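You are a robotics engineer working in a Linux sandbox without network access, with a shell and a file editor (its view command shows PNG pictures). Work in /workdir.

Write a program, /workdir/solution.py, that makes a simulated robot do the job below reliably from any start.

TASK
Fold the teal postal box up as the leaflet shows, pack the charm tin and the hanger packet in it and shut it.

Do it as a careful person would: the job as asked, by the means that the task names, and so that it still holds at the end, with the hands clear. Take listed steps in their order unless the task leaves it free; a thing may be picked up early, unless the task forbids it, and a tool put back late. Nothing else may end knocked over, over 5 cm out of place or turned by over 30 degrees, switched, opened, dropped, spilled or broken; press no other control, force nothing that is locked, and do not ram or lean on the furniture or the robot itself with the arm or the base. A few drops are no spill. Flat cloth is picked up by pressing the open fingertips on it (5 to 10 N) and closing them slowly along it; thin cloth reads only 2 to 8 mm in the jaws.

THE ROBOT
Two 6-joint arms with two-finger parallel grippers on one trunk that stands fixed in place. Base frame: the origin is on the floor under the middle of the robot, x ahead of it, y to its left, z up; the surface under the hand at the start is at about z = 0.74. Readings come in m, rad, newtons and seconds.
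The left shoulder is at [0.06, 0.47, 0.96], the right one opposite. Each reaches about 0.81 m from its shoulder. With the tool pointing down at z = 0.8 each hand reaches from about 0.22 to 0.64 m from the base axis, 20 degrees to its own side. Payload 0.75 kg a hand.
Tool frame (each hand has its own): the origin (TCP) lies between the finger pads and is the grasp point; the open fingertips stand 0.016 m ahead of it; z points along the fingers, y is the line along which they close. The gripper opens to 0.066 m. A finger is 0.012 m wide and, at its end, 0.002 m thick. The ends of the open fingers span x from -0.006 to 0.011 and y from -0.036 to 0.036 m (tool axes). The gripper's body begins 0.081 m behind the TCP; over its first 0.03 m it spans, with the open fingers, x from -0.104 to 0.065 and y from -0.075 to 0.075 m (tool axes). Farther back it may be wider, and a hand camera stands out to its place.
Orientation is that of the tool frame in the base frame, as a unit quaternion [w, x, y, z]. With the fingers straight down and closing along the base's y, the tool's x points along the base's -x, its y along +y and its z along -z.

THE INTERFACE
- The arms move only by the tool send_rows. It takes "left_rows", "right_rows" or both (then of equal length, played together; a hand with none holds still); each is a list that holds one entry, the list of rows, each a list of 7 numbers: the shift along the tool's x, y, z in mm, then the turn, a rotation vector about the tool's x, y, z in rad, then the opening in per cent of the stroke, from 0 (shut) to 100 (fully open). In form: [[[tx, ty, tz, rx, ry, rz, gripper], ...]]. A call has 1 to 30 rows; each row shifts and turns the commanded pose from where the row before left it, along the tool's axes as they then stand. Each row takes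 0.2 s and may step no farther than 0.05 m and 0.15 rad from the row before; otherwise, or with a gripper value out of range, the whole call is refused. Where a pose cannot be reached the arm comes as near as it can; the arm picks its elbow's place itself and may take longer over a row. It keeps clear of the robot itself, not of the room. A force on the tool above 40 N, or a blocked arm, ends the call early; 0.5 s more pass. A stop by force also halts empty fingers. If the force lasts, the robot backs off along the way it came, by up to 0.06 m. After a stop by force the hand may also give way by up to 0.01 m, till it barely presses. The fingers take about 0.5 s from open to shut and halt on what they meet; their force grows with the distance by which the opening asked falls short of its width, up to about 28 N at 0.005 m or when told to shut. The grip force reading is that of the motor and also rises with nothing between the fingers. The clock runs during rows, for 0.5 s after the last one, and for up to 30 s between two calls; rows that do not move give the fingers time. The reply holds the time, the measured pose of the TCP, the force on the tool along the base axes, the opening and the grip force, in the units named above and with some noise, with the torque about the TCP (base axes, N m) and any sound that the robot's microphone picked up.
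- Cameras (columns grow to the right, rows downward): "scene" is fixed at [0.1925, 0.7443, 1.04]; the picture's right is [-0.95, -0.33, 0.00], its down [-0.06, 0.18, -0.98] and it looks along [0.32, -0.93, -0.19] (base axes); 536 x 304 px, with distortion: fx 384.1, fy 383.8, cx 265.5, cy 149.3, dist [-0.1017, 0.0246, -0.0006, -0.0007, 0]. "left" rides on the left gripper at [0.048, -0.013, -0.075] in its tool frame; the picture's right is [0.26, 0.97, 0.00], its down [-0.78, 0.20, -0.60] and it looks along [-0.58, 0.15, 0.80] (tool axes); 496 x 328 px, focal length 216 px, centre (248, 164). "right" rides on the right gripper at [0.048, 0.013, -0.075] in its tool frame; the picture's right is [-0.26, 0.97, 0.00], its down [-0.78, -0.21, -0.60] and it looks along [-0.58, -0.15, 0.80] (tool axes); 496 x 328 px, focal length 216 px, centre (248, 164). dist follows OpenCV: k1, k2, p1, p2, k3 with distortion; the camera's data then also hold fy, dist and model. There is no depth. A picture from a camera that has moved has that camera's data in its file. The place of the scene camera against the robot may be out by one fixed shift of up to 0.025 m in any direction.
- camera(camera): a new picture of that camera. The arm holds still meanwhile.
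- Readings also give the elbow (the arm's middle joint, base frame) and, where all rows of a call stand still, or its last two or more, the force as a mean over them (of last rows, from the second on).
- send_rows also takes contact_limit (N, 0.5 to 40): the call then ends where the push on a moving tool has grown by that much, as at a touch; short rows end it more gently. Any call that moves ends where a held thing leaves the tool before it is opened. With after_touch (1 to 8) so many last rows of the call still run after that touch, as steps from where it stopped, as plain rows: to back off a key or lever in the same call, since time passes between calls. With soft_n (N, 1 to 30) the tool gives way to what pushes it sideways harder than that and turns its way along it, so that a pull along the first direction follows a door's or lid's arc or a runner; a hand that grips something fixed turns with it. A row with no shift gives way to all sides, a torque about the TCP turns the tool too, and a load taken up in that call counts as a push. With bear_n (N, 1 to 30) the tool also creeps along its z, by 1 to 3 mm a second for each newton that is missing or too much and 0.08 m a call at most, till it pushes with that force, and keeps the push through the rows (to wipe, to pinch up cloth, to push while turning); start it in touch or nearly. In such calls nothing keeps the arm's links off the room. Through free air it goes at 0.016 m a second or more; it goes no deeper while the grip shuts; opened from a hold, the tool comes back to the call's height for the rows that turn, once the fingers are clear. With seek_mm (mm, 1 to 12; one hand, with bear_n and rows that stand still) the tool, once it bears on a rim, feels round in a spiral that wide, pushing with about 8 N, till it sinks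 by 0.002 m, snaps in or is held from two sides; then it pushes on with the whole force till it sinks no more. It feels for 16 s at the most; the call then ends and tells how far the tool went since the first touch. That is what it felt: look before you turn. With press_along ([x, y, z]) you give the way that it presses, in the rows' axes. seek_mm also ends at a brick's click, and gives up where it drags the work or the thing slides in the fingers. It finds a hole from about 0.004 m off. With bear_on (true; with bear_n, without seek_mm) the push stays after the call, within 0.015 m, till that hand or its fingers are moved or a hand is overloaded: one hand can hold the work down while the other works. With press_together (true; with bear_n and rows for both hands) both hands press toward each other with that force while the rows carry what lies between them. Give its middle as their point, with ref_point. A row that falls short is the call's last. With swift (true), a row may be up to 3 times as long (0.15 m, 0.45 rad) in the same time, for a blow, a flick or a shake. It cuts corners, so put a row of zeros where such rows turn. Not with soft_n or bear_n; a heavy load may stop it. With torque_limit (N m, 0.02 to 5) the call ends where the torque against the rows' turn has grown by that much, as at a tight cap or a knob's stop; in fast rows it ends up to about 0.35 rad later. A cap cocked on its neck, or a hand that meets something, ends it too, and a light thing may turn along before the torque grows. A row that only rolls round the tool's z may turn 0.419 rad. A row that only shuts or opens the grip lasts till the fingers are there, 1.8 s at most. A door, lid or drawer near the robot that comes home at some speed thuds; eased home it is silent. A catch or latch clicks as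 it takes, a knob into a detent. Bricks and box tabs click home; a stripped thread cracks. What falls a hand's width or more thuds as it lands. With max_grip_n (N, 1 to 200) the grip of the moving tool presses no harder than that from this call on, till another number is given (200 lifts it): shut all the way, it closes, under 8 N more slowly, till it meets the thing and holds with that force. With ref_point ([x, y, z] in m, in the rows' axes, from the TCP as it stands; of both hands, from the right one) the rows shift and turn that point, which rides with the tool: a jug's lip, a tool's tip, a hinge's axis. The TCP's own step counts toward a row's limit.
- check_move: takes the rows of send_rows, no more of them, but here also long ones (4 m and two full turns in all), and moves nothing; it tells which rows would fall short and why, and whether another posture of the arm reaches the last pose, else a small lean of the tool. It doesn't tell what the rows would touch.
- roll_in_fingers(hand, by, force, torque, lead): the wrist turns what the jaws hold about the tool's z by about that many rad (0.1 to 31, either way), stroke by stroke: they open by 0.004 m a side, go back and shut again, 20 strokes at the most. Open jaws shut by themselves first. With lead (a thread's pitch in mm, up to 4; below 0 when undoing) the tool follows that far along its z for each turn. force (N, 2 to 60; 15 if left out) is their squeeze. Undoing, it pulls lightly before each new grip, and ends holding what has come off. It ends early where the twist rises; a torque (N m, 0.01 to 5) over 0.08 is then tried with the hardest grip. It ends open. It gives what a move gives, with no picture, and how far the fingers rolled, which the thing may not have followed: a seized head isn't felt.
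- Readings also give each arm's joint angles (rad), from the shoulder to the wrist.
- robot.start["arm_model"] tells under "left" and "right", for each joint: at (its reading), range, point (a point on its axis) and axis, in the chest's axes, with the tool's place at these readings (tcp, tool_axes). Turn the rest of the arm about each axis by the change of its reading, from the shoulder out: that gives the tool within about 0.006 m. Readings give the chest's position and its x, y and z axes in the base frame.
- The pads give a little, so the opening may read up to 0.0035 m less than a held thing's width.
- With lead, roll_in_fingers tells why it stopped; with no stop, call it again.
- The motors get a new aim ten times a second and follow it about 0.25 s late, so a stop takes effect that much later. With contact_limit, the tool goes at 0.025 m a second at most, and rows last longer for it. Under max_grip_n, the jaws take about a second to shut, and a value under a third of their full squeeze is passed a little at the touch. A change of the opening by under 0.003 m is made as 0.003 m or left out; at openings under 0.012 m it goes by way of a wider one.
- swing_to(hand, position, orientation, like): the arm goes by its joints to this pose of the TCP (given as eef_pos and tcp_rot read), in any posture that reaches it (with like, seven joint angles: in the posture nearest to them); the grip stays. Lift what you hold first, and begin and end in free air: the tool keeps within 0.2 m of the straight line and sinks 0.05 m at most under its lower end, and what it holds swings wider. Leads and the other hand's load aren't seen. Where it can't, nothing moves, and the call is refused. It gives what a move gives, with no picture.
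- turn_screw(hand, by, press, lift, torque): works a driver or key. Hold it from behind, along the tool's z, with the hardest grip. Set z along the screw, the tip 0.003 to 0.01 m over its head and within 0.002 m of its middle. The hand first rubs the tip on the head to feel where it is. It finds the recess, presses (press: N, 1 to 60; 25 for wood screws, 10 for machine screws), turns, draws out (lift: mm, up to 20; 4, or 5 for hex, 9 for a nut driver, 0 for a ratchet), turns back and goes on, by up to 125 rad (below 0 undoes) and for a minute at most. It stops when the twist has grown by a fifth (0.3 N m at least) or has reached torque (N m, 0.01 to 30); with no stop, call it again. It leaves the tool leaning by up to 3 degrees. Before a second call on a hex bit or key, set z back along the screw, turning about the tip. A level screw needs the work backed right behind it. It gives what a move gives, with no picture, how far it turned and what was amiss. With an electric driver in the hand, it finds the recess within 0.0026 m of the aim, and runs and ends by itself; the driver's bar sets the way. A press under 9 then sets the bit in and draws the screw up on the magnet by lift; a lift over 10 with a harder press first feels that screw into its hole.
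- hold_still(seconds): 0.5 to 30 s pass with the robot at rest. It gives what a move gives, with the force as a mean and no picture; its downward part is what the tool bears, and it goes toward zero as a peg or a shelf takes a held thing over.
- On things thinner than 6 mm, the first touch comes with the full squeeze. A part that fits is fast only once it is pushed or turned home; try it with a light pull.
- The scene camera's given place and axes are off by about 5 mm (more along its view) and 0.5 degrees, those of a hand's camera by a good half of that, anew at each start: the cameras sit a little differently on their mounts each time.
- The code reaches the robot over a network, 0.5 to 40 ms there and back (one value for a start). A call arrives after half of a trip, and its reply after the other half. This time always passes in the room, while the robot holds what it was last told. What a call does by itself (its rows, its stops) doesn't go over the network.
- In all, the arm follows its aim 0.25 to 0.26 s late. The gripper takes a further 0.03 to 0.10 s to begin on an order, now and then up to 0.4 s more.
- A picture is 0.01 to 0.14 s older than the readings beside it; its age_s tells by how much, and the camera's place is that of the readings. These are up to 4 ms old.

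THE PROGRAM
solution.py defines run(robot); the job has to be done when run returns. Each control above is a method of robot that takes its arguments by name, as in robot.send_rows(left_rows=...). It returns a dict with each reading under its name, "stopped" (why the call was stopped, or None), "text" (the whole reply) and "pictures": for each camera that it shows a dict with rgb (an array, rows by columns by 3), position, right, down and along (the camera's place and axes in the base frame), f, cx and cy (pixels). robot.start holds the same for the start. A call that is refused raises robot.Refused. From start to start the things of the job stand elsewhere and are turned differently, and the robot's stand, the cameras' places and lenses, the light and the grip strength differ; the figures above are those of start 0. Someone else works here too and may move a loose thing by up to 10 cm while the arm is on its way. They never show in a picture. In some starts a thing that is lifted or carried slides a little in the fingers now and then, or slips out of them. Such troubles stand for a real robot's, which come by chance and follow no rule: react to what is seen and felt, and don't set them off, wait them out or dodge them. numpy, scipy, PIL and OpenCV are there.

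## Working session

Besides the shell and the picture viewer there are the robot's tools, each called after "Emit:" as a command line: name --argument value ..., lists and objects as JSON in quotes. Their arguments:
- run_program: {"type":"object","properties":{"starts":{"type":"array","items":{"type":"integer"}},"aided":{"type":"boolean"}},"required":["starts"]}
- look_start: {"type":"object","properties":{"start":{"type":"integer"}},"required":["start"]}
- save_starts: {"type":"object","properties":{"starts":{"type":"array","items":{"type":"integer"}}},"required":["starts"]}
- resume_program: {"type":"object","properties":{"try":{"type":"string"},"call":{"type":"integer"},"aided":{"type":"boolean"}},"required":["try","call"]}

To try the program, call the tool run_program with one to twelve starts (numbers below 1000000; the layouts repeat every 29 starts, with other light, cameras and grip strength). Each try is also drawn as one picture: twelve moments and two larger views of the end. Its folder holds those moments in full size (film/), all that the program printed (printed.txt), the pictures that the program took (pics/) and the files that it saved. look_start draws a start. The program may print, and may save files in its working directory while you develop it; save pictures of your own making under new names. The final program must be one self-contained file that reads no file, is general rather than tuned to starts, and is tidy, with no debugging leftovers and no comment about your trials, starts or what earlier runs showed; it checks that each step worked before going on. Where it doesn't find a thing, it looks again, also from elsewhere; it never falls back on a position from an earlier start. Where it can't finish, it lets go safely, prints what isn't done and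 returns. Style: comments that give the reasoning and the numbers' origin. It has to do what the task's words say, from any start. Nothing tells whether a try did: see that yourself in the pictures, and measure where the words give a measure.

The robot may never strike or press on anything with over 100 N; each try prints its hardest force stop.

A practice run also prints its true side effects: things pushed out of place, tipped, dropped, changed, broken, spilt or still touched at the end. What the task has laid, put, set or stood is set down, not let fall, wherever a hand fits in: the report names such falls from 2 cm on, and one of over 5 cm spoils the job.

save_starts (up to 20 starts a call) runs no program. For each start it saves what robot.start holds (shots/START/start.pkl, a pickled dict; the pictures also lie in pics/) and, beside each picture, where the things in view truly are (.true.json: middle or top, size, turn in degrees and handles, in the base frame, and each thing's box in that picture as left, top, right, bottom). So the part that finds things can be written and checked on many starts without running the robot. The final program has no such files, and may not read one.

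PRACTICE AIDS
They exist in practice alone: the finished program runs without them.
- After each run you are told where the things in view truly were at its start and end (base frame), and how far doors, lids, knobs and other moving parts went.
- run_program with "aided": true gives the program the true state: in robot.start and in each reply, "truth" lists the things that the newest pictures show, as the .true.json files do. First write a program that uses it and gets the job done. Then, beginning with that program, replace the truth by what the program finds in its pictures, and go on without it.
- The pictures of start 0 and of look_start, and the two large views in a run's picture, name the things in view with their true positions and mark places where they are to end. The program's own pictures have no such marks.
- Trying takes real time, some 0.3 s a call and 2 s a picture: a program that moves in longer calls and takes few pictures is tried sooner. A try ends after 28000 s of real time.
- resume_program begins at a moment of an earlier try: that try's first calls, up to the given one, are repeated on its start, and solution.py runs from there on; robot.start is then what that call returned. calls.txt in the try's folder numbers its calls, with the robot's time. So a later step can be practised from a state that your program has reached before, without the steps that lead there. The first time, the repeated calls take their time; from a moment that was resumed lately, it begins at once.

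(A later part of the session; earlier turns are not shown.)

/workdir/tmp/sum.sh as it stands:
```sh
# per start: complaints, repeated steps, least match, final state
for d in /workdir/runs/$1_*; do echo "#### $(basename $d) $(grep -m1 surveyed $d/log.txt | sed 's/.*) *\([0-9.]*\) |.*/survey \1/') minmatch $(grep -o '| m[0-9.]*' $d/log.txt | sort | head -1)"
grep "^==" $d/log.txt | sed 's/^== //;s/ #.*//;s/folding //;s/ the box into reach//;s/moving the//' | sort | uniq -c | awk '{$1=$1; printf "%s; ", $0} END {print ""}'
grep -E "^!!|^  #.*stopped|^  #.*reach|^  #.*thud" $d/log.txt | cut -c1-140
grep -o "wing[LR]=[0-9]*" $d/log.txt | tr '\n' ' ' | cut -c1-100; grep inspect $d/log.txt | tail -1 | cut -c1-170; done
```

Emit:
run_program --starts '[31,33,63,37,67,39]' --aided true

```text
start 31: the program ran to its end; ended at 1311 s after 831 calls; force stops 2, the hardest at 40 N; side effects: none; picture: runs/107_start31/film.png
truly, at the start (base frame, m): teal postal box middle [0.399, 0.024, 0.741], turned -123.0 degrees; charm tin middle [0.493, 0.212, 0.748], turned -138.0 degrees; teal postal box inside top [0.4, 0.023, 0.743], turned -123.0 degrees; hanger packet middle [0.531, -0.323, 0.748], turned 20.0 degrees; teal postal box left front ear middle [0.389, 0.145, 0.741], turned to -0.0 degrees (shut 90.0, open 0.0); teal postal box left side middle [0.451, 0.104, 0.741], turned to 0.0 degrees (shut 90.0, open 0.0); teal postal box front wall middle [0.337, 0.064, 0.741], turned to -0.0 degrees (shut 90.0, open 0.0); teal postal box wall top middle [0.318, 0.077, 0.741], turned to -0.0 degrees (shut 90.0, open 0.0); teal postal box inner wall middle [0.299, 0.089, 0.741], turned to 0.0 degrees (shut 90.0, open 0.0); teal postal box left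 back ear middle [0.512, 0.064, 0.741], turned to 0.0 degrees (shut 90.0, open 0.0); teal postal box back wall middle [0.46, -0.017, 0.741], turned to -0.0 degrees (shut 90.0, open 0.0); teal postal box right front ear middle [0.283, -0.015, 0.741], turned to -0.0 degrees (shut 90.0, open 0.0); teal postal box right side middle [0.346, -0.057, 0.741], turned to 0.0 degrees (shut 90.0, open 0.0); teal postal box right back ear middle [0.407, -0.097, 0.741], turned to 0.0 degrees (shut 90.0, open 0.0); teal postal box left lid wing middle [0.567, 0.016, 0.741], turned to 0.0 degrees (shut 90.0, open 0.0); teal postal box right lid wing middle [0.472, -0.128, 0.741], turned to 0.0 degrees (shut 90.0, open 0.0)
truly, at the end (base frame, m): teal postal box inside top [0.385, 0.058, 0.743], turned 180.0 degrees; teal postal box wall top middle [0.386, 0.111, 0.78], turned to 94.8 degrees (shut 90.0, open 0.0); teal postal box front wall middle [0.386, 0.114, 0.761], turned to 89.3 degrees (shut 90.0, open 0.0); teal postal box inner wall middle [0.386, 0.107, 0.761], turned to 84.1 degrees (shut 90.0, open 0.0); teal postal box back wall middle [0.385, 0.005, 0.761], turned to 87.1 degrees (shut 90.0, open 0.0); teal postal box lid flap middle [0.386, 0.102, 0.759], turned to 82.6 degrees (shut 90.0, open 0.0); teal postal box lid middle [0.385, 0.053, 0.777], turned to 96.6 degrees (shut 90.0, open 0.0); teal postal box right side middle [0.309, 0.06, 0.761], turned to 91.9 degrees (shut 90.0, open 0.0); teal postal box left side middle [0.461, 0.059, 0.761], turned to 90.9 degrees (shut 90.0, open 0.0); box leaflet middle [0.791, 0.046, 0.873], turned -92.0 degrees
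truly, parts that move: teal postal box left front ear turns from 90 (shut) to 0 (open) degrees: -0 at the start, -69 to 151.3 on the way, 89.5 at the end; teal postal box left side turns from 90 (shut) to 0 (open) degrees: 0 at the start, 0 to 158.8 on the way, 90.9 at the end; teal postal box front wall turns from 90 (shut) to 0 (open) degrees: -0 at the start, -0 to 91 on the way, 89.3 at the end; teal postal box wall top turns from 90 (shut) to 0 (open) degrees: -0 at the start, -0 to 95.4 on the way, 94.8 at the end; teal postal box inner wall turns from 90 (shut) to 0 (open) degrees: 0 at the start, 0 to 107.8 on the way, 84.1 at the end; teal postal box left back ear turns from 90 (shut) to 0 (open) degrees: 0 at the start, -73.4 to 151.8 on the way, 89.3 at the end; teal postal box back wall turns from 90 (shut) to 0 (open) degrees: -0 at the start, -2.8 to 88 on the way, 87.1 at the end; teal postal box right front ear turns from 90 (shut) to 0 (open) degrees: -0 at the start, -75.7 to 153.3 on the way, 89.5 at the end
folding the inner wall: stopped in row 2 (left hand): the force on the tool passed its limit at 40 N (the readings are from after the stop); the commanded pose is now the measured one
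folding a wing: stopped in row 2 (left hand): the force on the tool passed its limit at 40 N (the readings are from after the stop); the commanded pose is now the measured one
packing: the hanger packet isn't where it was
DONE

start 33: the program ran to its end; ended at 1126 s after 719 calls; force stops 0; side effects: none; picture: runs/107_start33/film.png
truly, at the start (base frame, m): teal postal box middle [0.304, -0.135, 0.741], turned -170.0 degrees; charm tin middle [0.376, 0.216, 0.748], turned -74.0 degrees; teal postal box inside top [0.304, -0.137, 0.743], turned -170.0 degrees; hanger packet middle [0.497, -0.313, 0.748], turned -146.0 degrees; teal postal box inner wall middle [0.282, -0.018, 0.741], turned to 0.0 degrees (shut 90.0, open 0.0); teal postal box left front ear middle [0.385, -0.044, 0.741], turned to -0.0 degrees (shut 90.0, open 0.0); teal postal box wall top middle [0.286, -0.04, 0.741], turned to -0.0 degrees (shut 90.0, open 0.0); teal postal box front wall middle [0.29, -0.062, 0.741], turned to -0.0 degrees (shut 90.0, open 0.0); teal postal box left side middle [0.398, -0.118, 0.741], turned to 0.0 degrees (shut 90.0, open 0.0); teal postal box right front ear middle [0.196, -0.078, 0.741], turned to -0.0 degrees (shut 90.0, open 0.0); teal postal box lid flap middle [0.341, -0.338, 0.741], turned to 0.0 degrees (shut 90.0, open 0.0); teal postal box lid middle [0.329, -0.275, 0.741], turned to -0.0 degrees (shut 90.0, open 0.0); teal postal box right lid wing middle [0.245, -0.293, 0.741], turned to 0.0 degrees (shut 90.0, open 0.0); teal postal box left lid wing middle [0.414, -0.262, 0.741], turned to 0.0 degrees (shut 90.0, open 0.0); teal postal box back wall middle [0.317, -0.207, 0.741], turned to -0.0 degrees (shut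 90.0, open 0.0); teal postal box right side middle [0.209, -0.152, 0.741], turned to 0.0 degrees (shut 90.0, open 0.0)
truly, at the end (base frame, m): teal postal box inside top [0.386, 0.074, 0.743], turned 180.0 degrees; teal postal box wall top middle [0.386, 0.127, 0.781], turned to 83.3 degrees (shut 90.0, open 0.0); teal postal box back wall middle [0.385, 0.021, 0.761], turned to 87.0 degrees (shut 90.0, open 0.0); teal postal box front wall middle [0.386, 0.13, 0.761], turned to 89.2 degrees (shut 90.0, open 0.0); teal postal box inner wall middle [0.386, 0.123, 0.762], turned to 95.5 degrees (shut 90.0, open 0.0); teal postal box lid flap middle [0.386, 0.118, 0.762], turned to 84.6 degrees (shut 90.0, open 0.0); teal postal box lid middle [0.386, 0.069, 0.779], turned to 94.8 degrees (shut 90.0, open 0.0); teal postal box right side middle [0.309, 0.076, 0.761], turned to 90.4 degrees (shut 90.0, open 0.0); teal postal box left side middle [0.462, 0.075, 0.761], turned to 90.4 degrees (shut 90.0, open 0.0); box leaflet middle [0.682, -0.13, 0.873], turned -93.0 degrees
truly, parts that move: teal postal box inner wall turns from 90 (shut) to 0 (open) degrees: 0 at the start, 0 to 109.8 on the way, 95.5 at the end; teal postal box left front ear turns from 90 (shut) to 0 (open) degrees: -0 at the start, -67 to 151 on the way, 89.5 at the end; teal postal box wall top turns from 90 (shut) to 0 (open) degrees: -0 at the start, -0 to 95.5 on the way, 83.3 at the end; teal postal box front wall turns from 90 (shut) to 0 (open) degrees: -0 at the start, -0 to 90.8 on the way, 89.2 at the end; teal postal box left side turns from 90 (shut) to 0 (open) degrees: 0 at the start, 0 to 158.5 on the way, 90.4 at the end; teal postal box right front ear turns from 90 (shut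) to 0 (open) degrees: -0 at the start, -76 to 153.4 on the way, 89.5 at the end; teal postal box lid flap turns from 90 (shut) to 0 (open) degrees: 0 at the start, 0 to 112.6 on the way, 84.6 at the end; teal postal box lid turns from 90 (shut) to 0 (open) degrees: -0 at the start, -0 to 94.8 on the way, 94.8 at the end
DONE

start 63: the program ran to its end; ended at 176 s after 163 calls; force stops 0; side effects: none; picture: runs/107_start63/film.png
truly, at the start (base frame, m): teal postal box middle [0.438, 0.013, 0.741], turned -168.0 degrees; charm tin middle [0.268, 0.16, 0.748], turned 147.0 degrees; teal postal box inside top [0.438, 0.011, 0.743], turned -168.0 degrees; hanger packet middle [0.329, -0.218, 0.748], turned 177.0 degrees; teal postal box right front ear middle [0.328, 0.066, 0.741], turned to -0.0 degrees (shut 90.0, open 0.0); teal postal box right lid wing middle [0.384, -0.147, 0.741], turned to 0.0 degrees (shut 90.0, open 0.0); teal postal box inner wall middle [0.413, 0.129, 0.741], turned to 0.0 degrees (shut 90.0, open 0.0); teal postal box wall top middle [0.418, 0.107, 0.741], turned to -0.0 degrees (shut 90.0, open 0.0); teal postal box lid flap middle [0.48, -0.189, 0.741], turned to 0.0 degrees (shut 90.0, open 0.0); teal postal box front wall middle [0.422, 0.085, 0.741], turned to -0.0 degrees (shut 90.0, open 0.0); teal postal box lid middle [0.467, -0.126, 0.741], turned to -0.0 degrees (shut 90.0, open 0.0); teal postal box right side middle [0.344, -0.007, 0.741], turned to 0.0 degrees (shut 90.0, open 0.0); teal postal box right back ear middle [0.359, -0.078, 0.741], turned to 0.0 degrees (shut 90.0, open 0.0); teal postal box back wall middle [0.453, -0.059, 0.741], turned to -0.0 degrees (shut 90.0, open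 0.0); teal postal box left front ear middle [0.516, 0.106, 0.741], turned to -0.0 degrees (shut 90.0, open 0.0); teal postal box left lid wing middle [0.552, -0.111, 0.741], turned to 0.0 degrees (shut 90.0, open 0.0)
truly, at the end (base frame, m): teal postal box middle [0.438, 0.013, 0.741], turned -168.0 degrees; charm tin middle [0.268, 0.16, 0.748], turned 147.0 degrees; teal postal box inside top [0.438, 0.011, 0.743], turned -168.0 degrees; hanger packet middle [0.329, -0.218, 0.748], turned 177.0 degrees; teal postal box lid flap middle [0.48, -0.189, 0.741], turned to 0.0 degrees (shut 90.0, open 0.0); teal postal box lid middle [0.467, -0.126, 0.741], turned to -0.0 degrees (shut 90.0, open 0.0); teal postal box inner wall middle [0.413, 0.129, 0.741], turned to 0.0 degrees (shut 90.0, open 0.0); teal postal box wall top middle [0.418, 0.107, 0.741], turned to -0.0 degrees (shut 90.0, open 0.0); teal postal box front wall middle [0.422, 0.085, 0.741], turned to -0.0 degrees (shut 90.0, open 0.0); teal postal box right lid wing middle [0.384, -0.147, 0.741], turned to 0.0 degrees (shut 90.0, open 0.0); teal postal box right front ear middle [0.328, 0.066, 0.741], turned to -0.0 degrees (shut 90.0, open 0.0); teal postal box left lid wing middle [0.552, -0.111, 0.741], turned to 0.0 degrees (shut 90.0, open 0.0); teal postal box back wall middle [0.453, -0.059, 0.741], turned to -0.0 degrees (shut 90.0, open 0.0); teal postal box left front ear middle [0.516, 0.106, 0.741], turned to -0.0 degrees (shut 90.0, open 0.0); teal postal box right back ear middle [0.359, -0.078, 0.741], turned to 0.0 degrees (shut 90.0, open 0.0); teal postal box right side middle [0.344, -0.007, 0.741], turned to 0.0 degrees (shut 90.0, open 0.0)
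truly, parts that move: teal postal box right front ear turns from 90 (shut) to 0 (open) degrees: -0 at the start, -0 to -0 on the way, -0 at the end; teal postal box right lid wing turns from 90 (shut) to 0 (open) degrees: 0 at the start, 0 to 0 on the way, 0 at the end; teal postal box inner wall turns from 90 (shut) to 0 (open) degrees: 0 at the start, 0 to 0 on the way, 0 at the end; teal postal box wall top turns from 90 (shut) to 0 (open) degrees: -0 at the start, -0 to -0 on the way, -0 at the end; teal postal box lid flap turns from 90 (shut) to 0 (open) degrees: 0 at the start, 0 to 0 on the way, 0 at the end; teal postal box front wall turns from 90 (shut) to 0 (open) degrees: -0 at the start, -0 to -0 on the way, -0 at the end; teal postal box lid turns from 90 (shut) to 0 (open) degrees: -0 at the start, -0 to -0 on the way, -0 at the end; teal postal box right side turns from 90 (shut) to 0 (open) degrees: 0 at the start, 0 to 0 on the way, 0 at the end
moving the charm tin aside: the charm tin isn't to be seen
moving the charm tin aside: the charm tin isn't to be seen
moving the charm tin aside: the charm tin isn't to be seen
moving the charm tin aside: the charm tin isn't to be seen
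moving the charm tin aside: the charm tin isn't to be seen
moving the charm tin aside: the charm tin isn't to be seen
UNFINISHED moving the charm tin aside

start 37: the program ran to its end; ended at 1342 s after 865 calls; force stops 0; side effects: none; picture: runs/107_start37/film.png
truly, at the start (base frame, m): teal postal box middle [0.397, -0.063, 0.741], turned -96.0 degrees; charm tin middle [0.468, 0.205, 0.748], turned -25.0 degrees; teal postal box inside top [0.399, -0.063, 0.743], turned -96.0 degrees; hanger packet middle [0.335, -0.319, 0.748], turned 126.0 degrees; teal postal box left front ear middle [0.333, 0.041, 0.741], turned to -0.0 degrees (shut 90.0, open 0.0); teal postal box right side middle [0.387, -0.158, 0.741], turned to 0.0 degrees (shut 90.0, open 0.0); teal postal box right front ear middle [0.312, -0.15, 0.741], turned to -0.0 degrees (shut 90.0, open 0.0); teal postal box left side middle [0.408, 0.033, 0.741], turned to 0.0 degrees (shut 90.0, open 0.0); teal postal box right back ear middle [0.46, -0.166, 0.741], turned to 0.0 degrees (shut 90.0, open 0.0); teal postal box front wall middle [0.324, -0.055, 0.741], turned to -0.0 degrees (shut 90.0, open 0.0); teal postal box back wall middle [0.471, -0.071, 0.741], turned to -0.0 degrees (shut 90.0, open 0.0); teal postal box left back ear middle [0.48, 0.025, 0.741], turned to 0.0 degrees (shut 90.0, open 0.0); teal postal box wall top middle [0.301, -0.052, 0.741], turned to -0.0 degrees (shut 90.0, open 0.0); teal postal box right lid wing middle [0.532, -0.164, 0.741], turned to 0.0 degrees (shut 90.0, open 0.0); teal postal box inner wall middle [0.279, -0.05, 0.741], turned to 0.0 degrees (shut 90.0, open 0.0); teal postal box lid middle [0.539, -0.078, 0.741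], turned to -0.0 degrees (shut 90.0, open 0.0)
truly, at the end (base frame, m): teal postal box inside top [0.395, 0.063, 0.743], turned -179.0 degrees; teal postal box wall top middle [0.394, 0.116, 0.78], turned to 93.9 degrees (shut 90.0, open 0.0); teal postal box front wall middle [0.394, 0.119, 0.761], turned to 89.3 degrees (shut 90.0, open 0.0); teal postal box back wall middle [0.395, 0.01, 0.761], turned to 87.1 degrees (shut 90.0, open 0.0); teal postal box inner wall middle [0.394, 0.112, 0.761], turned to 85.0 degrees (shut 90.0, open 0.0); teal postal box lid flap middle [0.394, 0.108, 0.759], turned to 82.9 degrees (shut 90.0, open 0.0); teal postal box lid middle [0.395, 0.058, 0.777], turned to 96.4 degrees (shut 90.0, open 0.0); teal postal box right side middle [0.319, 0.064, 0.761], turned to 91.9 degrees (shut 90.0, open 0.0); teal postal box left side middle [0.47, 0.066, 0.761], turned to 92.0 degrees (shut 90.0, open 0.0); box leaflet middle [0.74, 0.059, 0.873], turned -88.0 degrees
truly, parts that move: teal postal box left front ear turns from 90 (shut) to 0 (open) degrees: -0 at the start, -68.1 to 150.3 on the way, 89.5 at the end; teal postal box right side turns from 90 (shut) to 0 (open) degrees: 0 at the start, 0 to 159.2 on the way, 91.9 at the end; teal postal box right front ear turns from 90 (shut) to 0 (open) degrees: -0 at the start, -74.7 to 153.5 on the way, 89.5 at the end; teal postal box left side turns from 90 (shut) to 0 (open) degrees: 0 at the start, -0.1 to 158.8 on the way, 92 at the end; teal postal box right back ear turns from 90 (shut) to 0 (open) degrees: 0 at the start, -74.7 to 152.7 on the way, 89.4 at the end; teal postal box front wall turns from 90 (shut) to 0 (open) degrees: -0 at the start, -0 to 91.1 on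 the way, 89.3 at the end; teal postal box back wall turns from 90 (shut) to 0 (open) degrees: -0 at the start, -2.4 to 87.6 on the way, 87.1 at the end; teal postal box left back ear turns from 90 (shut) to 0 (open) degrees: 0 at the start, -73.3 to 151.2 on the way, 89.4 at the end
packing: the charm tin isn't in the fingers
shutting the lid: a panel doesn't give way
DONE

start 67: the program ran to its end; ended at 1167 s after 744 calls; force stops 0; side effects: none; picture: runs/107_start67/film.png
truly, at the start (base frame, m): teal postal box middle [0.401, -0.062, 0.741], turned -80.0 degrees; charm tin middle [0.44, 0.248, 0.748], turned -94.0 degrees; teal postal box inside top [0.402, -0.061, 0.743], turned -80.0 degrees; hanger packet middle [0.53, -0.217, 0.748], turned 164.0 degrees; teal postal box right front ear middle [0.344, -0.169, 0.741], turned to -0.0 degrees (shut 90.0, open 0.0); teal postal box left side middle [0.384, 0.033, 0.741], turned to 0.0 degrees (shut 90.0, open 0.0); teal postal box left front ear middle [0.31, 0.02, 0.741], turned to -0.0 degrees (shut 90.0, open 0.0); teal postal box wall top middle [0.305, -0.078, 0.741], turned to -0.0 degrees (shut 90.0, open 0.0); teal postal box inner wall middle [0.283, -0.082, 0.741], turned to 0.0 degrees (shut 90.0, open 0.0); teal postal box front wall middle [0.328, -0.074, 0.741], turned to -0.0 degrees (shut 90.0, open 0.0); teal postal box right side middle [0.417, -0.156, 0.741], turned to 0.0 degrees (shut 90.0, open 0.0); teal postal box left back ear middle [0.456, 0.046, 0.741], turned to 0.0 degrees (shut 90.0, open 0.0); teal postal box right back ear middle [0.489, -0.143, 0.741], turned to 0.0 degrees (shut 90.0, open 0.0); teal postal box left lid wing middle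 [0.528, 0.048, 0.741], turned to 0.0 degrees (shut 90.0, open 0.0); teal postal box back wall middle [0.473, -0.049, 0.741], turned to -0.0 degrees (shut 90.0, open 0.0); teal postal box lid middle [0.541, -0.037, 0.741], turned to -0.0 degrees (shut 90.0, open 0.0)
truly, at the end (base frame, m): teal postal box inside top [0.395, -0.073, 0.743], turned 3.0 degrees; teal postal box wall top middle [0.398, -0.125, 0.781], turned to 86.6 degrees (shut 90.0, open 0.0); teal postal box back wall middle [0.392, -0.019, 0.761], turned to 87.0 degrees (shut 90.0, open 0.0); teal postal box front wall middle [0.398, -0.129, 0.761], turned to 89.2 degrees (shut 90.0, open 0.0); teal postal box inner wall middle [0.398, -0.121, 0.762], turned to 92.3 degrees (shut 90.0, open 0.0); teal postal box lid flap middle [0.397, -0.117, 0.762], turned to 84.3 degrees (shut 90.0, open 0.0); teal postal box lid middle [0.395, -0.067, 0.779], turned to 95.1 degrees (shut 90.0, open 0.0); teal postal box left side middle [0.319, -0.078, 0.761], turned to 90.9 degrees (shut 90.0, open 0.0); teal postal box right side middle [0.471, -0.07, 0.761], turned to 90.7 degrees (shut 90.0, open 0.0); box leaflet middle [0.767, -0.12, 0.873], turned -90.0 degrees; glass cabochon middle [0.45, -0.55, 0.758], turned -90.0 degrees; inked core middle [0.53, -0.55, 0.76], turned -90.0 degrees; sample charm middle [0.604, -0.55, 0.754], turned -90.0 degrees; left layer board middle [0.525, -0.585, 0.749], turned -90.0 degrees; brass bezel middle [0.46, -0.62, 0.752], turned -90.0 degrees
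truly, parts that move: teal postal box right front ear turns from 90 (shut) to 0 (open) degrees: -0 at the start, -67.3 to 150.6 on the way, 89.5 at the end; teal postal box left side turns from 90 (shut) to 0 (open) degrees: 0 at the start, 0 to 159.8 on the way, 90.9 at the end; teal postal box left front ear turns from 90 (shut) to 0 (open) degrees: -0 at the start, -76.6 to 154 on the way, 89.5 at the end; teal postal box wall top turns from 90 (shut) to 0 (open) degrees: -0 at the start, -0 to 95.3 on the way, 86.6 at the end; teal postal box inner wall turns from 90 (shut) to 0 (open) degrees: 0 at the start, 0 to 108.9 on the way, 92.3 at the end; teal postal box front wall turns from 90 (shut) to 0 (open) degrees: -0 at the start, -0 to 90.9 on the way, 89.2 at the end; teal postal box right side turns from 90 (shut) to 0 (open) degrees: 0 at the start, 0 to 158.5 on the way, 90.7 at the end; teal postal box left back ear turns from 90 (shut) to 0 (open) degrees: 0 at the start, -76.6 to 153.5 on the way, 89.3 at the end
DONE

start 39: the program ran to its end; ended at 1208 s after 750 calls; force stops 0; side effects: none; picture: runs/107_start39/film.png
truly, at the start (base frame, m): teal postal box middle [0.332, -0.012, 0.741], turned -106.0 degrees; charm tin middle [0.35, 0.272, 0.748], turned -37.0 degrees; teal postal box inside top [0.333, -0.012, 0.743], turned -106.0 degrees; hanger packet middle [0.331, -0.245, 0.748], turned -1.0 degrees; teal postal box left front ear middle [0.285, 0.101, 0.741], turned to -0.0 degrees (shut 90.0, open 0.0); teal postal box left side middle [0.358, 0.081, 0.741], turned to 0.0 degrees (shut 90.0, open 0.0); teal postal box left back ear middle [0.428, 0.061, 0.741], turned to 0.0 degrees (shut 90.0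, open 0.0); teal postal box front wall middle [0.261, 0.008, 0.741], turned to -0.0 degrees (shut 90.0, open 0.0); teal postal box wall top middle [0.239, 0.014, 0.741], turned to -0.0 degrees (shut 90.0, open 0.0); teal postal box inner wall middle [0.217, 0.02, 0.741], turned to 0.0 degrees (shut 90.0, open 0.0); teal postal box back wall middle [0.403, -0.032, 0.741], turned to -0.0 degrees (shut 90.0, open 0.0); teal postal box right side middle [0.306, -0.104, 0.741], turned to 0.0 degrees (shut 90.0, open 0.0); teal postal box left lid wing middle [0.494, 0.032, 0.741], turned to 0.0 degrees (shut 90.0, open 0.0); teal postal box right back ear middle [0.376, -0.124, 0.741], turned to 0.0 degrees (shut 90.0, open 0.0); teal postal box right front ear middle [0.234, -0.084, 0.741], turned to -0.0 degrees (shut 90.0, open 0.0); teal postal box lid middle [0.469, -0.05, 0.741], turned to -0.0 degrees (shut 90.0, open 0.0)
truly, at the end (base frame, m): teal postal box inside top [0.389, 0.074, 0.743], turned -179.0 degrees; teal postal box wall top middle [0.389, 0.127, 0.78], turned to 93.8 degrees (shut 90.0, open 0.0); teal postal box back wall middle [0.39, 0.021, 0.761], turned to 87.1 degrees (shut 90.0, open 0.0); teal postal box front wall middle [0.389, 0.13, 0.761], turned to 89.2 degrees (shut 90.0, open 0.0); teal postal box inner wall middle [0.389, 0.123, 0.761], turned to 85.1 degrees (shut 90.0, open 0.0); teal postal box lid middle [0.389, 0.069, 0.777], turned to 96.7 degrees (shut 90.0, open 0.0); teal postal box right side middle [0.313, 0.075, 0.761], turned to 90.0 degrees (shut 90.0, open 0.0); teal postal box left side middle [0.466, 0.077, 0.761], turned to 90.0 degrees (shut 90.0, open 0.0); box leaflet middle [0.677, -0.029, 0.873], turned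 -94.0 degrees
truly, parts that move: teal postal box left front ear turns from 90 (shut) to 0 (open) degrees: -0 at the start, -68.9 to 151.6 on the way, 89.5 at the end; teal postal box left side turns from 90 (shut) to 0 (open) degrees: 0 at the start, -0.1 to 158.6 on the way, 90 at the end; teal postal box left back ear turns from 90 (shut) to 0 (open) degrees: 0 at the start, -72.5 to 150 on the way, 89.3 at the end; teal postal box front wall turns from 90 (shut) to 0 (open) degrees: -0 at the start, -0 to 90.9 on the way, 89.2 at the end; teal postal box wall top turns from 90 (shut) to 0 (open) degrees: -0 at the start, -0 to 96.9 on the way, 93.8 at the end; teal postal box inner wall turns from 90 (shut) to 0 (open) degrees: 0 at the start, 0 to 110.1 on the way, 85.1 at the end; teal postal box back wall turns from 90 (shut) to 0 (open) degrees: -0 at the start, -2.1 to 90.6 on the way, 87.1 at the end; teal postal box right side turns from 90 (shut) to 0 (open) degrees: 0 at the start, 0 to 159.3 on the way, 90 at the end
moving the hanger packet aside: the hanger packet isn't where it was
DONE
```

```bash
cd /workdir; sh tmp/sum.sh 107
```

```text
#### 107_start31 survey 0.90 minmatch | m0.68
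1 charm tin aside; 2 a side; 3 a wing; 4 an ear; 3 packing; 1 shutting the lid; 7 sliding; 1 the back wall; 1 the flap; 1 the front wall; 1 the inner wall; 1 the lid; 
  #412 ['stopped in row 2 (left hand): the force on the tool passed its limit at 40 N (the readings are from after the stop); the commanded 
!! folding the inner wall: stopped in row 2 (left hand): the force on the tool passed its limit at 40 N (the readings are from after the sto
  #515 ['stopped in row 2 (left hand): the force on the tool passed its limit at 40 N (the readings are from after the stop); the commanded 
!! folding a wing: stopped in row 2 (left hand): the force on the tool passed its limit at 40 N (the readings are from after the stop); the 
!! packing: the hanger packet isn't where it was
!! DONE
wingL=103 wingR=42 wingL=109 wingR=42 wingR=44 wingL=109 wingR=103 wingL=110 wingR=103 wingR=105 win
  inspect #831 (0.385 0.060 180) top=95 inner=84 back=87 lid=97 flap=83 bearL=89  | m0.76 [ 2.3 -1.9] -0.4 top~80 inner~99 lid~91 wingL~108
#### 107_start33 survey 0.95 minmatch | m0.78
1 charm tin aside; 1 hanger packet aside; 2 a side; 2 a wing; 4 an ear; 2 packing; 1 shutting the lid; 5 sliding; 1 the back wall; 1 the flap; 1 the front wall; 1 the inner wall; 1 the lid; 
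!! DONE
wingL=102 wingR=102 
  inspect #719 (0.386 0.076 180) top=83 inner=96 back=87 lid=95 flap=85  | m0.89 [ 4.2 -0.5] -0.1 
#### 107_start37 survey 0.90 minmatch | m0.77
2 charm tin aside; 1 hanger packet aside; 2 a side; 2 a wing; 4 an ear; 4 packing; 2 shutting the lid; 7 sliding; 1 the back wall; 1 the flap; 1 the front wall; 1 the inner wall; 1 the lid; 
  #413 ['stopped in row 1 (left hand): the held thing left the tool; the commanded pose is now the measured one']
!! packing: the charm tin isn't in the fingers
!! shutting the lid: a panel doesn't give way
!! DONE
wingL=103 wingR=103 wingR=105 wingL=109 wingR=101 wingR=105 wingL=107 
  inspect #865 (0.394 0.065 -179) back=87 lid=96 flap=83  | m0.92 [-5.9 -0.5] -0.0 top~80 inner~99 lid~91 wingR~107 wingL~107
#### 107_start39 survey 0.90 minmatch | m0.75
2 hanger packet aside; 2 a side; 2 a wing; 4 an ear; 2 packing; 1 shutting the lid; 6 sliding; 1 the back wall; 1 the flap; 1 the front wall; 1 the inner wall; 1 the lid; 
!! moving the hanger packet aside: the hanger packet isn't where it was
!! DONE
wingL=103 wingR=103 wingR=104 wingL=110 
  inspect #750 (0.389 0.076 -179) top=94 inner=85 back=87 lid=97 flap=83 bearL=89  | m0.86 [ 1.9 -4.4] -0.8 top~80 inner~99 back~94 lid~84 wingL~109
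#### 107_start63 survey 0.93 minmatch | m0.92
6 charm tin aside; 1 sliding; 1 the lid; 
!! moving the charm tin aside: the charm tin isn't to be seen
!! moving the charm tin aside: the charm tin isn't to be seen
!! moving the charm tin aside: the charm tin isn't to be seen
!! moving the charm tin aside: the charm tin isn't to be seen
!! moving the charm tin aside: the charm tin isn't to be seen
!! moving the charm tin aside: the charm tin isn't to be seen
!! UNFINISHED moving the charm tin aside
  inspect #163  | m0.94 [-4.3  1.6] 0.2 
#### 107_start67 survey 0.90 minmatch | m0.80
1 charm tin aside; 2 a side; 2 a wing; 4 an ear; 3 packing; 1 shutting the lid; 6 sliding; 1 the back wall; 1 the flap; 1 the front wall; 1 the inner wall; 1 the lid; 
!! DONE
wingR=103 wingL=103 
  inspect #744 top=87 inner=92 back=87 lid=95 flap=84  | m0.82 [-4.9  0.9] -0.3 top~80 inner~99 lid~90 wingR~112 wingL~108
```

```bash
cd /workdir; head -30 runs/107_start63/log.txt | cut -c1-200; ls runs/107_start63/*.pkl | xargs -n1 basename | tr '\n' ' ' | cut -c1-600; cat src/i_look.py | sed -n 30,135p
```

```text
surveyed (0.4334 0.0146 192.2)  0.93 | true (0.4380 0.0130 -168.0)  [9, 9, 9, 9, 9, 9, 9, 9, 8, 9, 8, 9, 9, 8, 9, 9, 10, 9, 9, 8, 9, 9, 8, 10, 8]
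  site [(0.93, 90, 0.382), (0.85, 180, -0.287), (0.94, -90, 0.413), (0.79, 4, 0.569)]
  charm tin #49 0.31 [ 328.5 -217.5] 0 err [  60.5 -377.5] 147 z0.748
  hanger packet #49 0.80 [ 327.  -217.5] 0 err [-2.   0.5] 177 z0.748
middle 0.0 flip -1
== folding the lid #49
== sliding the box into reach #49
== moving the charm tin aside #49
  charm tin #62 0.31 [ 328.5 -216. ] 0 err [  60.5 -376. ] 147 z0.748
!! moving the charm tin aside: the charm tin isn't to be seen
  inspect #68 (0.438 0.013 -168)  | m0.93 [-4.3  1.9] 0.2 
== moving the charm tin aside #68
  charm tin #81 0.28 [ 321.  -214.5] 0 err [  53.  -374.5] 147 z0.748
!! moving the charm tin aside: the charm tin isn't to be seen
  inspect #87  | m0.92 [-4.3  1.6] 0.3 
== moving the charm tin aside #87
  charm tin #100 0.30 [ 325.5 -214.5] 0 err [  57.5 -374.5] 147 z0.748
!! moving the charm tin aside: the charm tin isn't to be seen
  inspect #106  | m0.92 [-4.4  1.7] 0.3 
== moving the charm tin aside #106
  charm tin #119 0.30 [ 327. -216.] 0 err [  59. -376.] 147 z0.748
!! moving the charm tin aside: the charm tin isn't to be seen
  inspect #125  | m0.94 [-4.1  1.6] 0.2 
== moving the charm tin aside #125
  charm tin #138 0.29 [ 328.5 -217.5] 0 err [  60.5 -377.5] 147 z0.748
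!! moving the charm tin aside: the charm tin isn't to be seen
  inspect #144  | m0.93 [-4.2  1.7] 0.2 
== moving the charm tin aside #144
  charm tin #157 0.31 [ 328.5 -216. ] 0 err [  60.5 -376. ] 147 z0.748
!! moving the charm tin aside: the charm tin isn't to be seen
ck_106.pkl ck_125.pkl ck_144.pkl ck_163.pkl ck_49.pkl ck_68.pkl ck_87.pkl log.pkl looks.pkl v0004.pkl v0005.pkl v0007.pkl v0008.pkl v0010.pkl v0011.pkl v0013.pkl v0014.pkl v0015.pkl v0018.pkl v0020.pkl v0022.pkl v0024.pkl v0026.pkl v0028.pkl v0030.pkl v0032.pkl v0035.pkl v0037.pkl v0039.pkl v0041.pkl v0043.pkl v0045.pkl v0047.pkl v0049.pkl v0051.pkl v0052.pkl v0054.pkl v0055.pkl v0057.pkl v0058.pkl v0060.pkl v0061.pkl v0062.pkl v0066.pkl v0067.pkl v0068.pkl v0070.pkl v0071.pkl v0073.pkl v0074.pkl v0076.pkl v0077.pkl v0079.pkl v0080.pkl v0081.pkl v0085.pkl v0086.pkl v0087.pkl v0089.pkl v0090.pk
        for _ in range(400):
            target = self.box.at(0, 42, 0) + vec(*random.uniform(-0.06, 0.06, 2), 0)
            toward = vec(random.uniform(-0.7, 0.4), side * random.uniform(-0.1, 0.9), 1)
            pose = self.look_pose(hand, target, toward, random.uniform(0.17, 0.28), -side * random.uniform(-20, 130))
            if len(views) < 8 and joint_margin(hand, pose) > 0.2 and all(
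                    self.room(hand, step, STROKE) > 0.012 and step[0][2] > TABLE + 0.075 for step in rig.route(hand, pose)[::-1]):
                rig.travel({hand: pose}, {hand: STROKE})
                views += self.views([hand])
        return views

    def survey(self):
        """Find the blank, the table and the things, and calibrate arms and cameras on the blank's known outline."""
        rig, eyes = self.rig, self.rig.eyes
        views = self.overview()
        for hand in HANDS:
            eyes.fit_mount(hand, [view for view in views if view.camera == hand])
        for _ in range(3):
            for view in views:
                eyes.mask(view)
            self.box = eyes.fit(views, search_blank(views)[1], spread(0.02, 5), (25, 18, 12, 8), (0.004, 0.02), True)
            self.box = eyes.fit(views, self.box, spread(0.02, 5), learn=True)
            if self.box.match > 0.7:
                self.site = Site(views, self.box)
                close = self.close_views("left") + self.close_views("right")
                self.box = eyes.fit(views + close, self.box, spread(0.02, 5), (18, 12, 8, 5, 3, 2, 2), learn=True)
                self.surveyed(views + close)
                if self.box.match > 0.8:
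                    self.site, self.seen = Site(views, self.box), self.box.copy()
                    for thing in self.things:
                        self.search(thing, views[:-1])
                    return
            eyes.x = eyes.mean.copy()
            views = self.overview()
        raise Unfinished("finding the blank")

    def search(self, thing, views, near=None, half=(0.24, 0.5), least=0.6):
        """Look for the thing on the whole table or near a place. A clear outline scores 0.7 to 0.95."""
        def allowed(points):
            return self.site.inside(points) > -0.01

        floor = TABLE + (CARD if near is not None and self.packed(thing) else 0)
        score, place, turn = search_thing(thing, views, (0.42, 0) if near is None else near, half, allowed, floor)
        if score > least:
            thing.place, thing.turn = place, turn
        self.searched(thing, score, place, turn)
        return score > least

    def find(self, thing):
        """Make sure that the thing's place is known."""
        if thing.place is None and not self.search(thing, self.overview()[:-1], least=0.5):
            raise Setback("the %s isn't to be seen" % thing.name)
        return thing

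    def spot(self, thing, hand):
        """The thing's place as the hand over it sees it."""
        views = self.views([hand])
        for other in self.things:
            beside = other is not thing and self.packed(other) and self.packed(thing)
            if beside and not self.search(other, views, other.place, 0.03, 0.5):
                other.place = None
        if not self.search(thing, views, thing.place, 0.03, 0.5):
            thing.place = None
            raise Setback("the %s isn't where it was" % thing.name)

    def look_round(self, again=False):
        """Pictures of the box: along it from both ends, or, at a second look, across it from the robot's side."""
        corners, poses = self.box.corners(), {}
        target = (corners.min(0) + corners.max(0)) / 2
        for h in HANDS:
            side = -SIGN[h]
            options = [self.look_pose(h, target, vec(-0.45 - back, side * 0.55, 1), 0.34) if again else
                       self.look_pose(h, target, vec(-0.05 - 0.2 * side - back, side * 0.8, 1), 0.31, -side * 90, True)
                       for back in (0, -0.1, 0.1, -0.2, 0.2, -0.3, 0.3, 0.45, 0.6)]
            poses[h] = max(options, key=lambda pose: min(self.room(h, pose, STROKE), 0.015))
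        self.rig.travel(poses, dict.fromkeys(HANDS, STROKE))
        return self.views(HANDS if again else HANDS + ("scene",))

    def inspect(self):
        """See how the box stands now, and whether the things are still where they were."""
        eyes, seen, expected = self.rig.eyes, self.seen, self.box
        views = self.look_round()
        self.box = read_box(eyes, views, seen, expected)
        # A right fit bears out three quarters of the edges or more. A poor fit or a surprise calls for more pictures.
        surprise = np.abs(self.box.x - expected.x)
        if self.box.match < 0.75 or surprise[6:].max() > 0.3 or surprise[:2].max() > 0.05:
            views += self.look_round(True)
            self.box = read_box(eyes, views, seen, self.box)
        if self.box.match < 0.65:
            found = find_box(views, seen, expected)
            self.box = max(self.box, read_box(eyes, views, found, found), key=lambda box: box.match)
        if self.box.match < 0.5:
            self.box = expected
            raise Setback("the box isn't to be made out")
        for thing in self.things:
            if self.packed(thing, seen):
                thing.place, thing.turn = self.box.at(*seen.local(thing.place)), thing.turn + self.box.x[5] - seen.x[5]
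            elif thing.place is not None:
                self.search(thing, [view for view in views if view.camera != "scene"], thing.place, 0.11, 0.7)
        self.seen = self.box.copy()

    def glance(self, hand):
        """Make sure that nobody has moved the box while the hand was on its way."""
        views = self.views([hand])
        moved = shift_to_fit(views, self.box, (16, 8, 4))
        self.glanced(moved, agreement(views, moved, 2) - agreement(views, self.box, 2))
        shifted = np.abs(moved.corners() - self.box.corners()).max() > 0.007
```

```bash
cd /workdir; grep -n "class \|def " src/c_table.py src/e_room.py; sed -n '/^class Thing/,/^class Site/p' src/c_table.py | head -130
```

```text
src/c_table.py:7:def _round(radius):
src/c_table.py:11:class Thing:
src/c_table.py:14:    def __init__(self, name, width, lines):
src/c_table.py:19:    def outline(self, place, turn):
src/c_table.py:23:    def gap(self, points):
src/c_table.py:30:def things_to_pack():
src/c_table.py:35:class Plan:
src/c_table.py:38:    def __init__(self, centre, half, cell, z):
src/c_table.py:43:    def lay(self, view, image):
src/c_table.py:52:    def colour_steps(self, view, blur):
src/c_table.py:58:    def best_fit(self, evidence, shapes):
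src/c_table.py:68:    def pixels(self, corners, turn, size):
src/c_table.py:73:def mean_of(layers, weights=None):
src/c_table.py:81:def search_blank(views, near=None, radius=0.25, turns=range(0, 360, 4)):
src/c_table.py:88:    def shape(turn):
src/c_table.py:98:def search_thing(thing, views, centre, half, allowed, z=TABLE):
src/c_table.py:112:    def shape(turn):
src/c_table.py:129:class Site:
src/c_table.py:132:    def __init__(self, views, box):
src/c_table.py:139:        def line(heading, length, paler=False):
src/c_table.py:156:    def inside(self, points):
src/c_table.py:160:    def gap_to_leaflet(self, points):
src/e_room.py:9:def hand_points(pose, width):
src/e_room.py:13:def gap_to_box(points, box, skip=()):
src/e_room.py:24:def gap_to_stand(points):
src/e_room.py:28:def joint_margin(hand, pose):
src/e_room.py:34:def gap_between(points, others):
src/e_room.py:38:def touching(box, name, point, R, width, sides):
class Thing:
    """The tin or the packet: the lines on its top, its width in the fingers, and where its foot was last seen."""

    def __init__(self, name, width, lines):
        self.name, self.width, self.lines, self.round = name, width, lines, len(lines[0]) > 4
        self.radius = np.linalg.norm(lines[0], axis=1).max()
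        self.place, self.turn = None, 0.0

    def outline(self, place, turn):
        corners = np.pad(self.lines[0], ((0, 0), (0, 1)))
        return place + np.vstack([corners + (np.roll(corners, 1, 0) - corners) * s for s in np.arange(0, 1, 0.2)]) @ rz(turn).T

    def gap(self, points):
        off = points - self.place
        aside = cKDTree(self.outline(0, self.turn)[:, :2]).query(off[:, :2])[0]
        aside[np.hypot(off[:, 0], off[:, 1]) < self.width / 2] = 0
        return np.hypot(aside, np.maximum(off[:, 2] - THING_HEIGHT, 0)).min()


def things_to_pack():
    return [Thing("charm tin", 0.050, [_round(0.0245), _round(0.019)]),
            Thing("hanger packet", 0.036, [np.array([(-1, -1), (1, -1), (1, 1), (-1, 1)]) * (0.026, 0.0175)])]


class Plan:
    """A level square of cells onto which pictures are laid."""

    def __init__(self, centre, half, cell, z):
        counts = [int(h / cell) for h in np.broadcast_to(half, 2)]
        gx, gy = np.meshgrid(*(c + np.arange(-n, n + 1) * cell for c, n in zip(centre, counts)))
        self.points, self.cell = np.stack([gx, gy, np.full_like(gx, z)], -1), cell

    def lay(self, view, image):
        """The image's values at the cells; NaN where the view doesn't show them."""
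        xy = view.project(self.points).astype(np.float32)
        shown = cv2.remap(view.free, xy, None, cv2.INTER_LINEAR) > 0.99
        shown &= ((self.points - view.t) @ view.R[:, 2] > 0.02) & (self.points[..., 0] > STAND[0])
        values = cv2.remap(image, xy, None, cv2.INTER_LINEAR)
        values[~shown] = np.nan
        return values

    def colour_steps(self, view, blur):
        """How brightness, red against blue and green against both change from cell to cell along x and y."""
        mix = np.array([[0.1, 0.1, 0.1], [1, 0, -1], [-1.2, 2, -0.8]], np.float32)
        colour = cv2.GaussianBlur(self.lay(view, np.log(view.smooth + 8) @ mix.T), (5, 5), blur)
        return np.stack(np.gradient(colour, axis=(1, 0)), -1)

    def best_fit(self, evidence, shapes):
        """Slide each (turn, shape) over the evidence: the best score, its place and turn."""
        best = -np.inf, None, None
        for turn, shape in shapes:
            scores = cv2.matchTemplate(evidence.astype(np.float32), shape.astype(np.float32), cv2.TM_CCORR)
            _, score, _, (i, j) = cv2.minMaxLoc(scores)
            if score > best[0]:
                best = score, self.points[j + len(shape) // 2, i + len(shape) // 2], turn
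        return best

    def pixels(self, corners, turn, size):
        """Corners turned about the middle of a template, in OpenCV's sixteenths of a cell."""
        return ((corners[:, :2] @ rz(turn)[:2, :2].T / self.cell + size) * 16).round().astype(np.int32)


def mean_of(layers, weights=None):
    """Mean over the views that show a cell; 0 where none does."""
    layers = np.array(layers)
    weights = np.ones(len(layers)) if weights is None else np.asarray(weights)
    known = ~np.isnan(layers) * weights.reshape(-1, *[1] * (layers.ndim - 1))
    return (np.nan_to_num(layers) * known).sum(0) / np.maximum(known.sum(0), 1e-9)


def search_blank(views, near=None, radius=0.25, turns=range(0, 360, 4)):
    """Lay the shape of the panels that lie flat over the teal in the pictures: (score, Box)."""
    plan = Plan((0.4, 0) if near is None else near.x, radius + 0.24, 0.004, TABLE + CARD)
    votes = [np.where(v.teal > 0.17, 1, np.where(v.light > 150, -1, np.nan)).astype(np.float32) for v in views]
    evidence = mean_of([plan.lay(view, vote) for view, vote in zip(views, votes)])
    flat = [p for n, p in PANELS.items() if near is None or all(abs(near[m]) < 20 for m in lineage(n))]

    def shape(turn):
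        image = np.zeros((121, 121), np.float32)
        for panel in flat:
            cv2.fillConvexPoly(image, plan.pixels(panel.corners, turn, 60), 1, shift=4)
        return turn, image / image.sum()

    score, place, turn = plan.best_fit(evidence, map(shape, np.radians(turns) + (0 if near is None else near.x[5])))
    return score, Box(*place[:2], turn)


def search_thing(thing, views, centre, half, allowed, z=TABLE):
    """Lay the lines of the thing's top over the edges in the pictures: (score, foot point, turn)."""
    plan = Plan(centre, np.add(half, 0.033), 0.0015, z + THING_HEIGHT)
    layers = []
    for view in views:
        steps = plan.colour_steps(view, 0.7) * [[3], [1], [1]]
        xx, yy, xy = (steps[..., 0] ** 2).sum(-1), (steps[..., 1] ** 2).sum(-1), steps.prod(-1).sum(-1)
        # An edge's direction as a doubled angle, so that it counts the same whichever side is the brighter.
        layers.append(np.dstack([np.dstack([xx - yy, 2 * xy]) / (xx + yy + 0.03 ** 2)[..., None],
                                 plan.lay(view, view.teal) > 0.17]))
        layers[-1][np.isnan(xx)] = np.nan
    evidence = mean_of(layers)
    evidence[~allowed(plan.points)] = 0, 0, 1

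    def shape(turn):
        image = np.zeros((45, 45, 3), np.float32)
        for corners in thing.lines:
            xy = plan.pixels(corners, turn, 22)
            for a, b in zip(xy, np.roll(xy, 1, 0)):
                twice = 2 * np.arctan2(*(b - a)[::-1])
                cv2.line(image, tuple(a), tuple(b), (-np.cos(twice), -np.sin(twice), 0), 1, shift=4)
        inside = cv2.fillConvexPoly(np.zeros((45, 45)), plan.pixels(thing.lines[0] * 0.8, turn, 22), 1, shift=4)
        image /= np.linalg.norm(image, axis=-1).sum()
        image[..., 2] = -inside / inside.sum()
        return turn, image

    turns = [0] if thing.round else range(0, 180, 3 if np.max(half) < 0.05 else 12)
    score, place, turn = plan.best_fit(evidence, map(shape, np.radians(turns)))
    return score, place - Z * THING_HEIGHT, turn


class Site:
```

```bash
cd /workdir; sed -n '/^class Site/,$p' src/c_table.py; grep -h "  site" runs/1*/log.txt runs/09*/log.txt | sort -u | cut -c1-100; python3 tmp/vv.py 107_start63 4 7 10 15 -s 1.2; grep -n "STAND" src/*.py | head -4
```

```text
class Site:
    """The table's near, left and right edges and the leaflet's foot, each as (outward direction, distance)."""

    def __init__(self, views, box):
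        centre = box.at(0, 42, 0)
        plan = Plan(centre, 0.7, 0.005, TABLE)
        steps = mean_of([plan.colour_steps(view, 1.0) for view in views])
        steps[cv2.dilate(np.uint8(mean_of([plan.lay(v, v.teal) for v in views]) > 0.1), np.ones((5, 5))) > 0] = 0
        steps = (steps / np.sqrt((steps ** 2).sum((2, 3), keepdims=True) + 0.02 ** 2)).astype(np.float32)

        def line(heading, length, paler=False):
            """The straight colour step of this length that stands out most, going this way from the blank."""
            n = rot(Z, heading)[:, 0]
            upright = cv2.getRotationMatrix2D((140, 140), heading, 1)
            across = cv2.warpAffine((steps @ n[:2]).astype(np.float32), upright, (281, 281))
            along = ndimage.uniform_filter1d(across, int(length / plan.cell), axis=0)[95:186, 160:]
            strength = (-along[..., 1] if paler else np.linalg.norm(along, axis=-1)).max(0)
            first = (strength > 0.75 * strength.max()).argmax()
            first += strength[first:first + 3].argmax()
            return strength[first], n, n @ centre + (20 + first) * plan.cell

        # The three edges stand square to each other; the leaflet stands at the far side and is paler than the wood.
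        self.edges = max(([line(heading + side, 0.4) for side in (90, 180, 270)] for heading in range(-56, 57, 2)),
                         key=lambda lines: sum(strength for strength, _, _ in lines))
        heading = np.degrees(np.arctan2(*-self.edges[1][1][1::-1]))
        self.leaflet = max((line(heading + turn, 0.42, True) for turn in range(-16, 17, 2)), key=lambda found: found[0])

    def inside(self, points):
        """How far the points lie inside the table's edges and the leaflet's foot."""
        return np.min([d - points @ n for _, n, d in self.edges + [self.leaflet]], axis=0)

    def gap_to_leaflet(self, points):
        """The leaflet leans back by 19 degrees and its top is 0.265 m over the table."""
        _, n, d = self.leaflet
        height = points[..., 2] - TABLE
        return np.maximum((d + 0.34 * height - points @ n) * 0.94, height - 0.265).min()
  site [(0.5, 134, 0.281), (0.8, -136, -0.113), (0.95, -46, 0.514), (0.95, 40, 0.534)]
  site [(0.69, 92, 0.359), (0.92, -178, -0.249), (0.97, -88, 0.446), (0.95, -2, 0.694)]
  site [(0.83, 90, 0.434), (0.86, 180, -0.198), (0.95, -90, 0.366), (0.95, -4, 0.589)]
  site [(0.84, 90, 0.377), (0.94, 180, -0.256), (0.97, -90, 0.423), (0.94, 2, 0.677)]
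  site [(0.86, 90, 0.378), (0.82, 180, -0.24), (0.92, -90, 0.427), (0.95, 0, 0.665)]
  site [(0.87, 90, 0.426), (0.7, 180, -0.191), (0.97, -90, 0.369), (0.95, -8, 0.577)]
  site [(0.87, 90, 0.436), (0.97, 180, -0.201), (0.96, -90, 0.359), (0.95, 6, 0.626)]
  site [(0.89, 90, 0.383), (0.95, 180, -0.256), (0.94, -90, 0.417), (0.95, 8, 0.681)]
  site [(0.9, 90, 0.328), (0.94, 180, -0.253), (0.95, -90, 0.462), (0.94, 0, 0.693)]
  site [(0.9, 90, 0.333), (0.84, 180, -0.195), (0.96, -90, 0.462), (0.95, -2, 0.601)]
  site [(0.9, 90, 0.497), (0.84, 180, -0.224), (0.94, -90, 0.318), (0.95, 6, 0.648)]
  site [(0.91, 90, 0.334), (0.77, 180, -0.189), (0.93, -90, 0.461), (0.94, -2, 0.572)]
  site [(0.91, 90, 0.426), (0.81, 180, -0.254), (0.9, -90, 0.374), (0.95, 6, 0.682)]
  site [(0.93, 90, 0.382), (0.85, 180, -0.287), (0.94, -90, 0.413), (0.79, 4, 0.569)]
  site [(0.94, 90, 0.378), (0.73, 180, -0.199), (0.95, -90, 0.422), (0.94, 0, 0.554)]
  site [(0.94, 90, 0.384), (0.97, 180, -0.199), (0.93, -90, 0.421), (0.94, 2, 0.641)]
  site [(0.95, 90, 0.283), (0.78, 180, -0.191), (0.97, -90, 0.522), (0.95, 2, 0.581)]
  site [(0.95, 90, 0.328), (0.96, 180, -0.259), (0.94, -90, 0.472), (0.95, -10, 0.677)]
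src/c_table.py:47:        shown &= ((self.points - view.t) @ view.R[:, 2] > 0.02) & (self.points[..., 0] > STAND[0])
src/e_room.py:6:STAND = 0.165, 0.835  # the robot keeps its hands out of what lies nearer than this x and lower than this z
src/e_room.py:25:    return np.maximum(points[:, 0] - STAND[0], points[:, 2] - STAND[1]).min()
```

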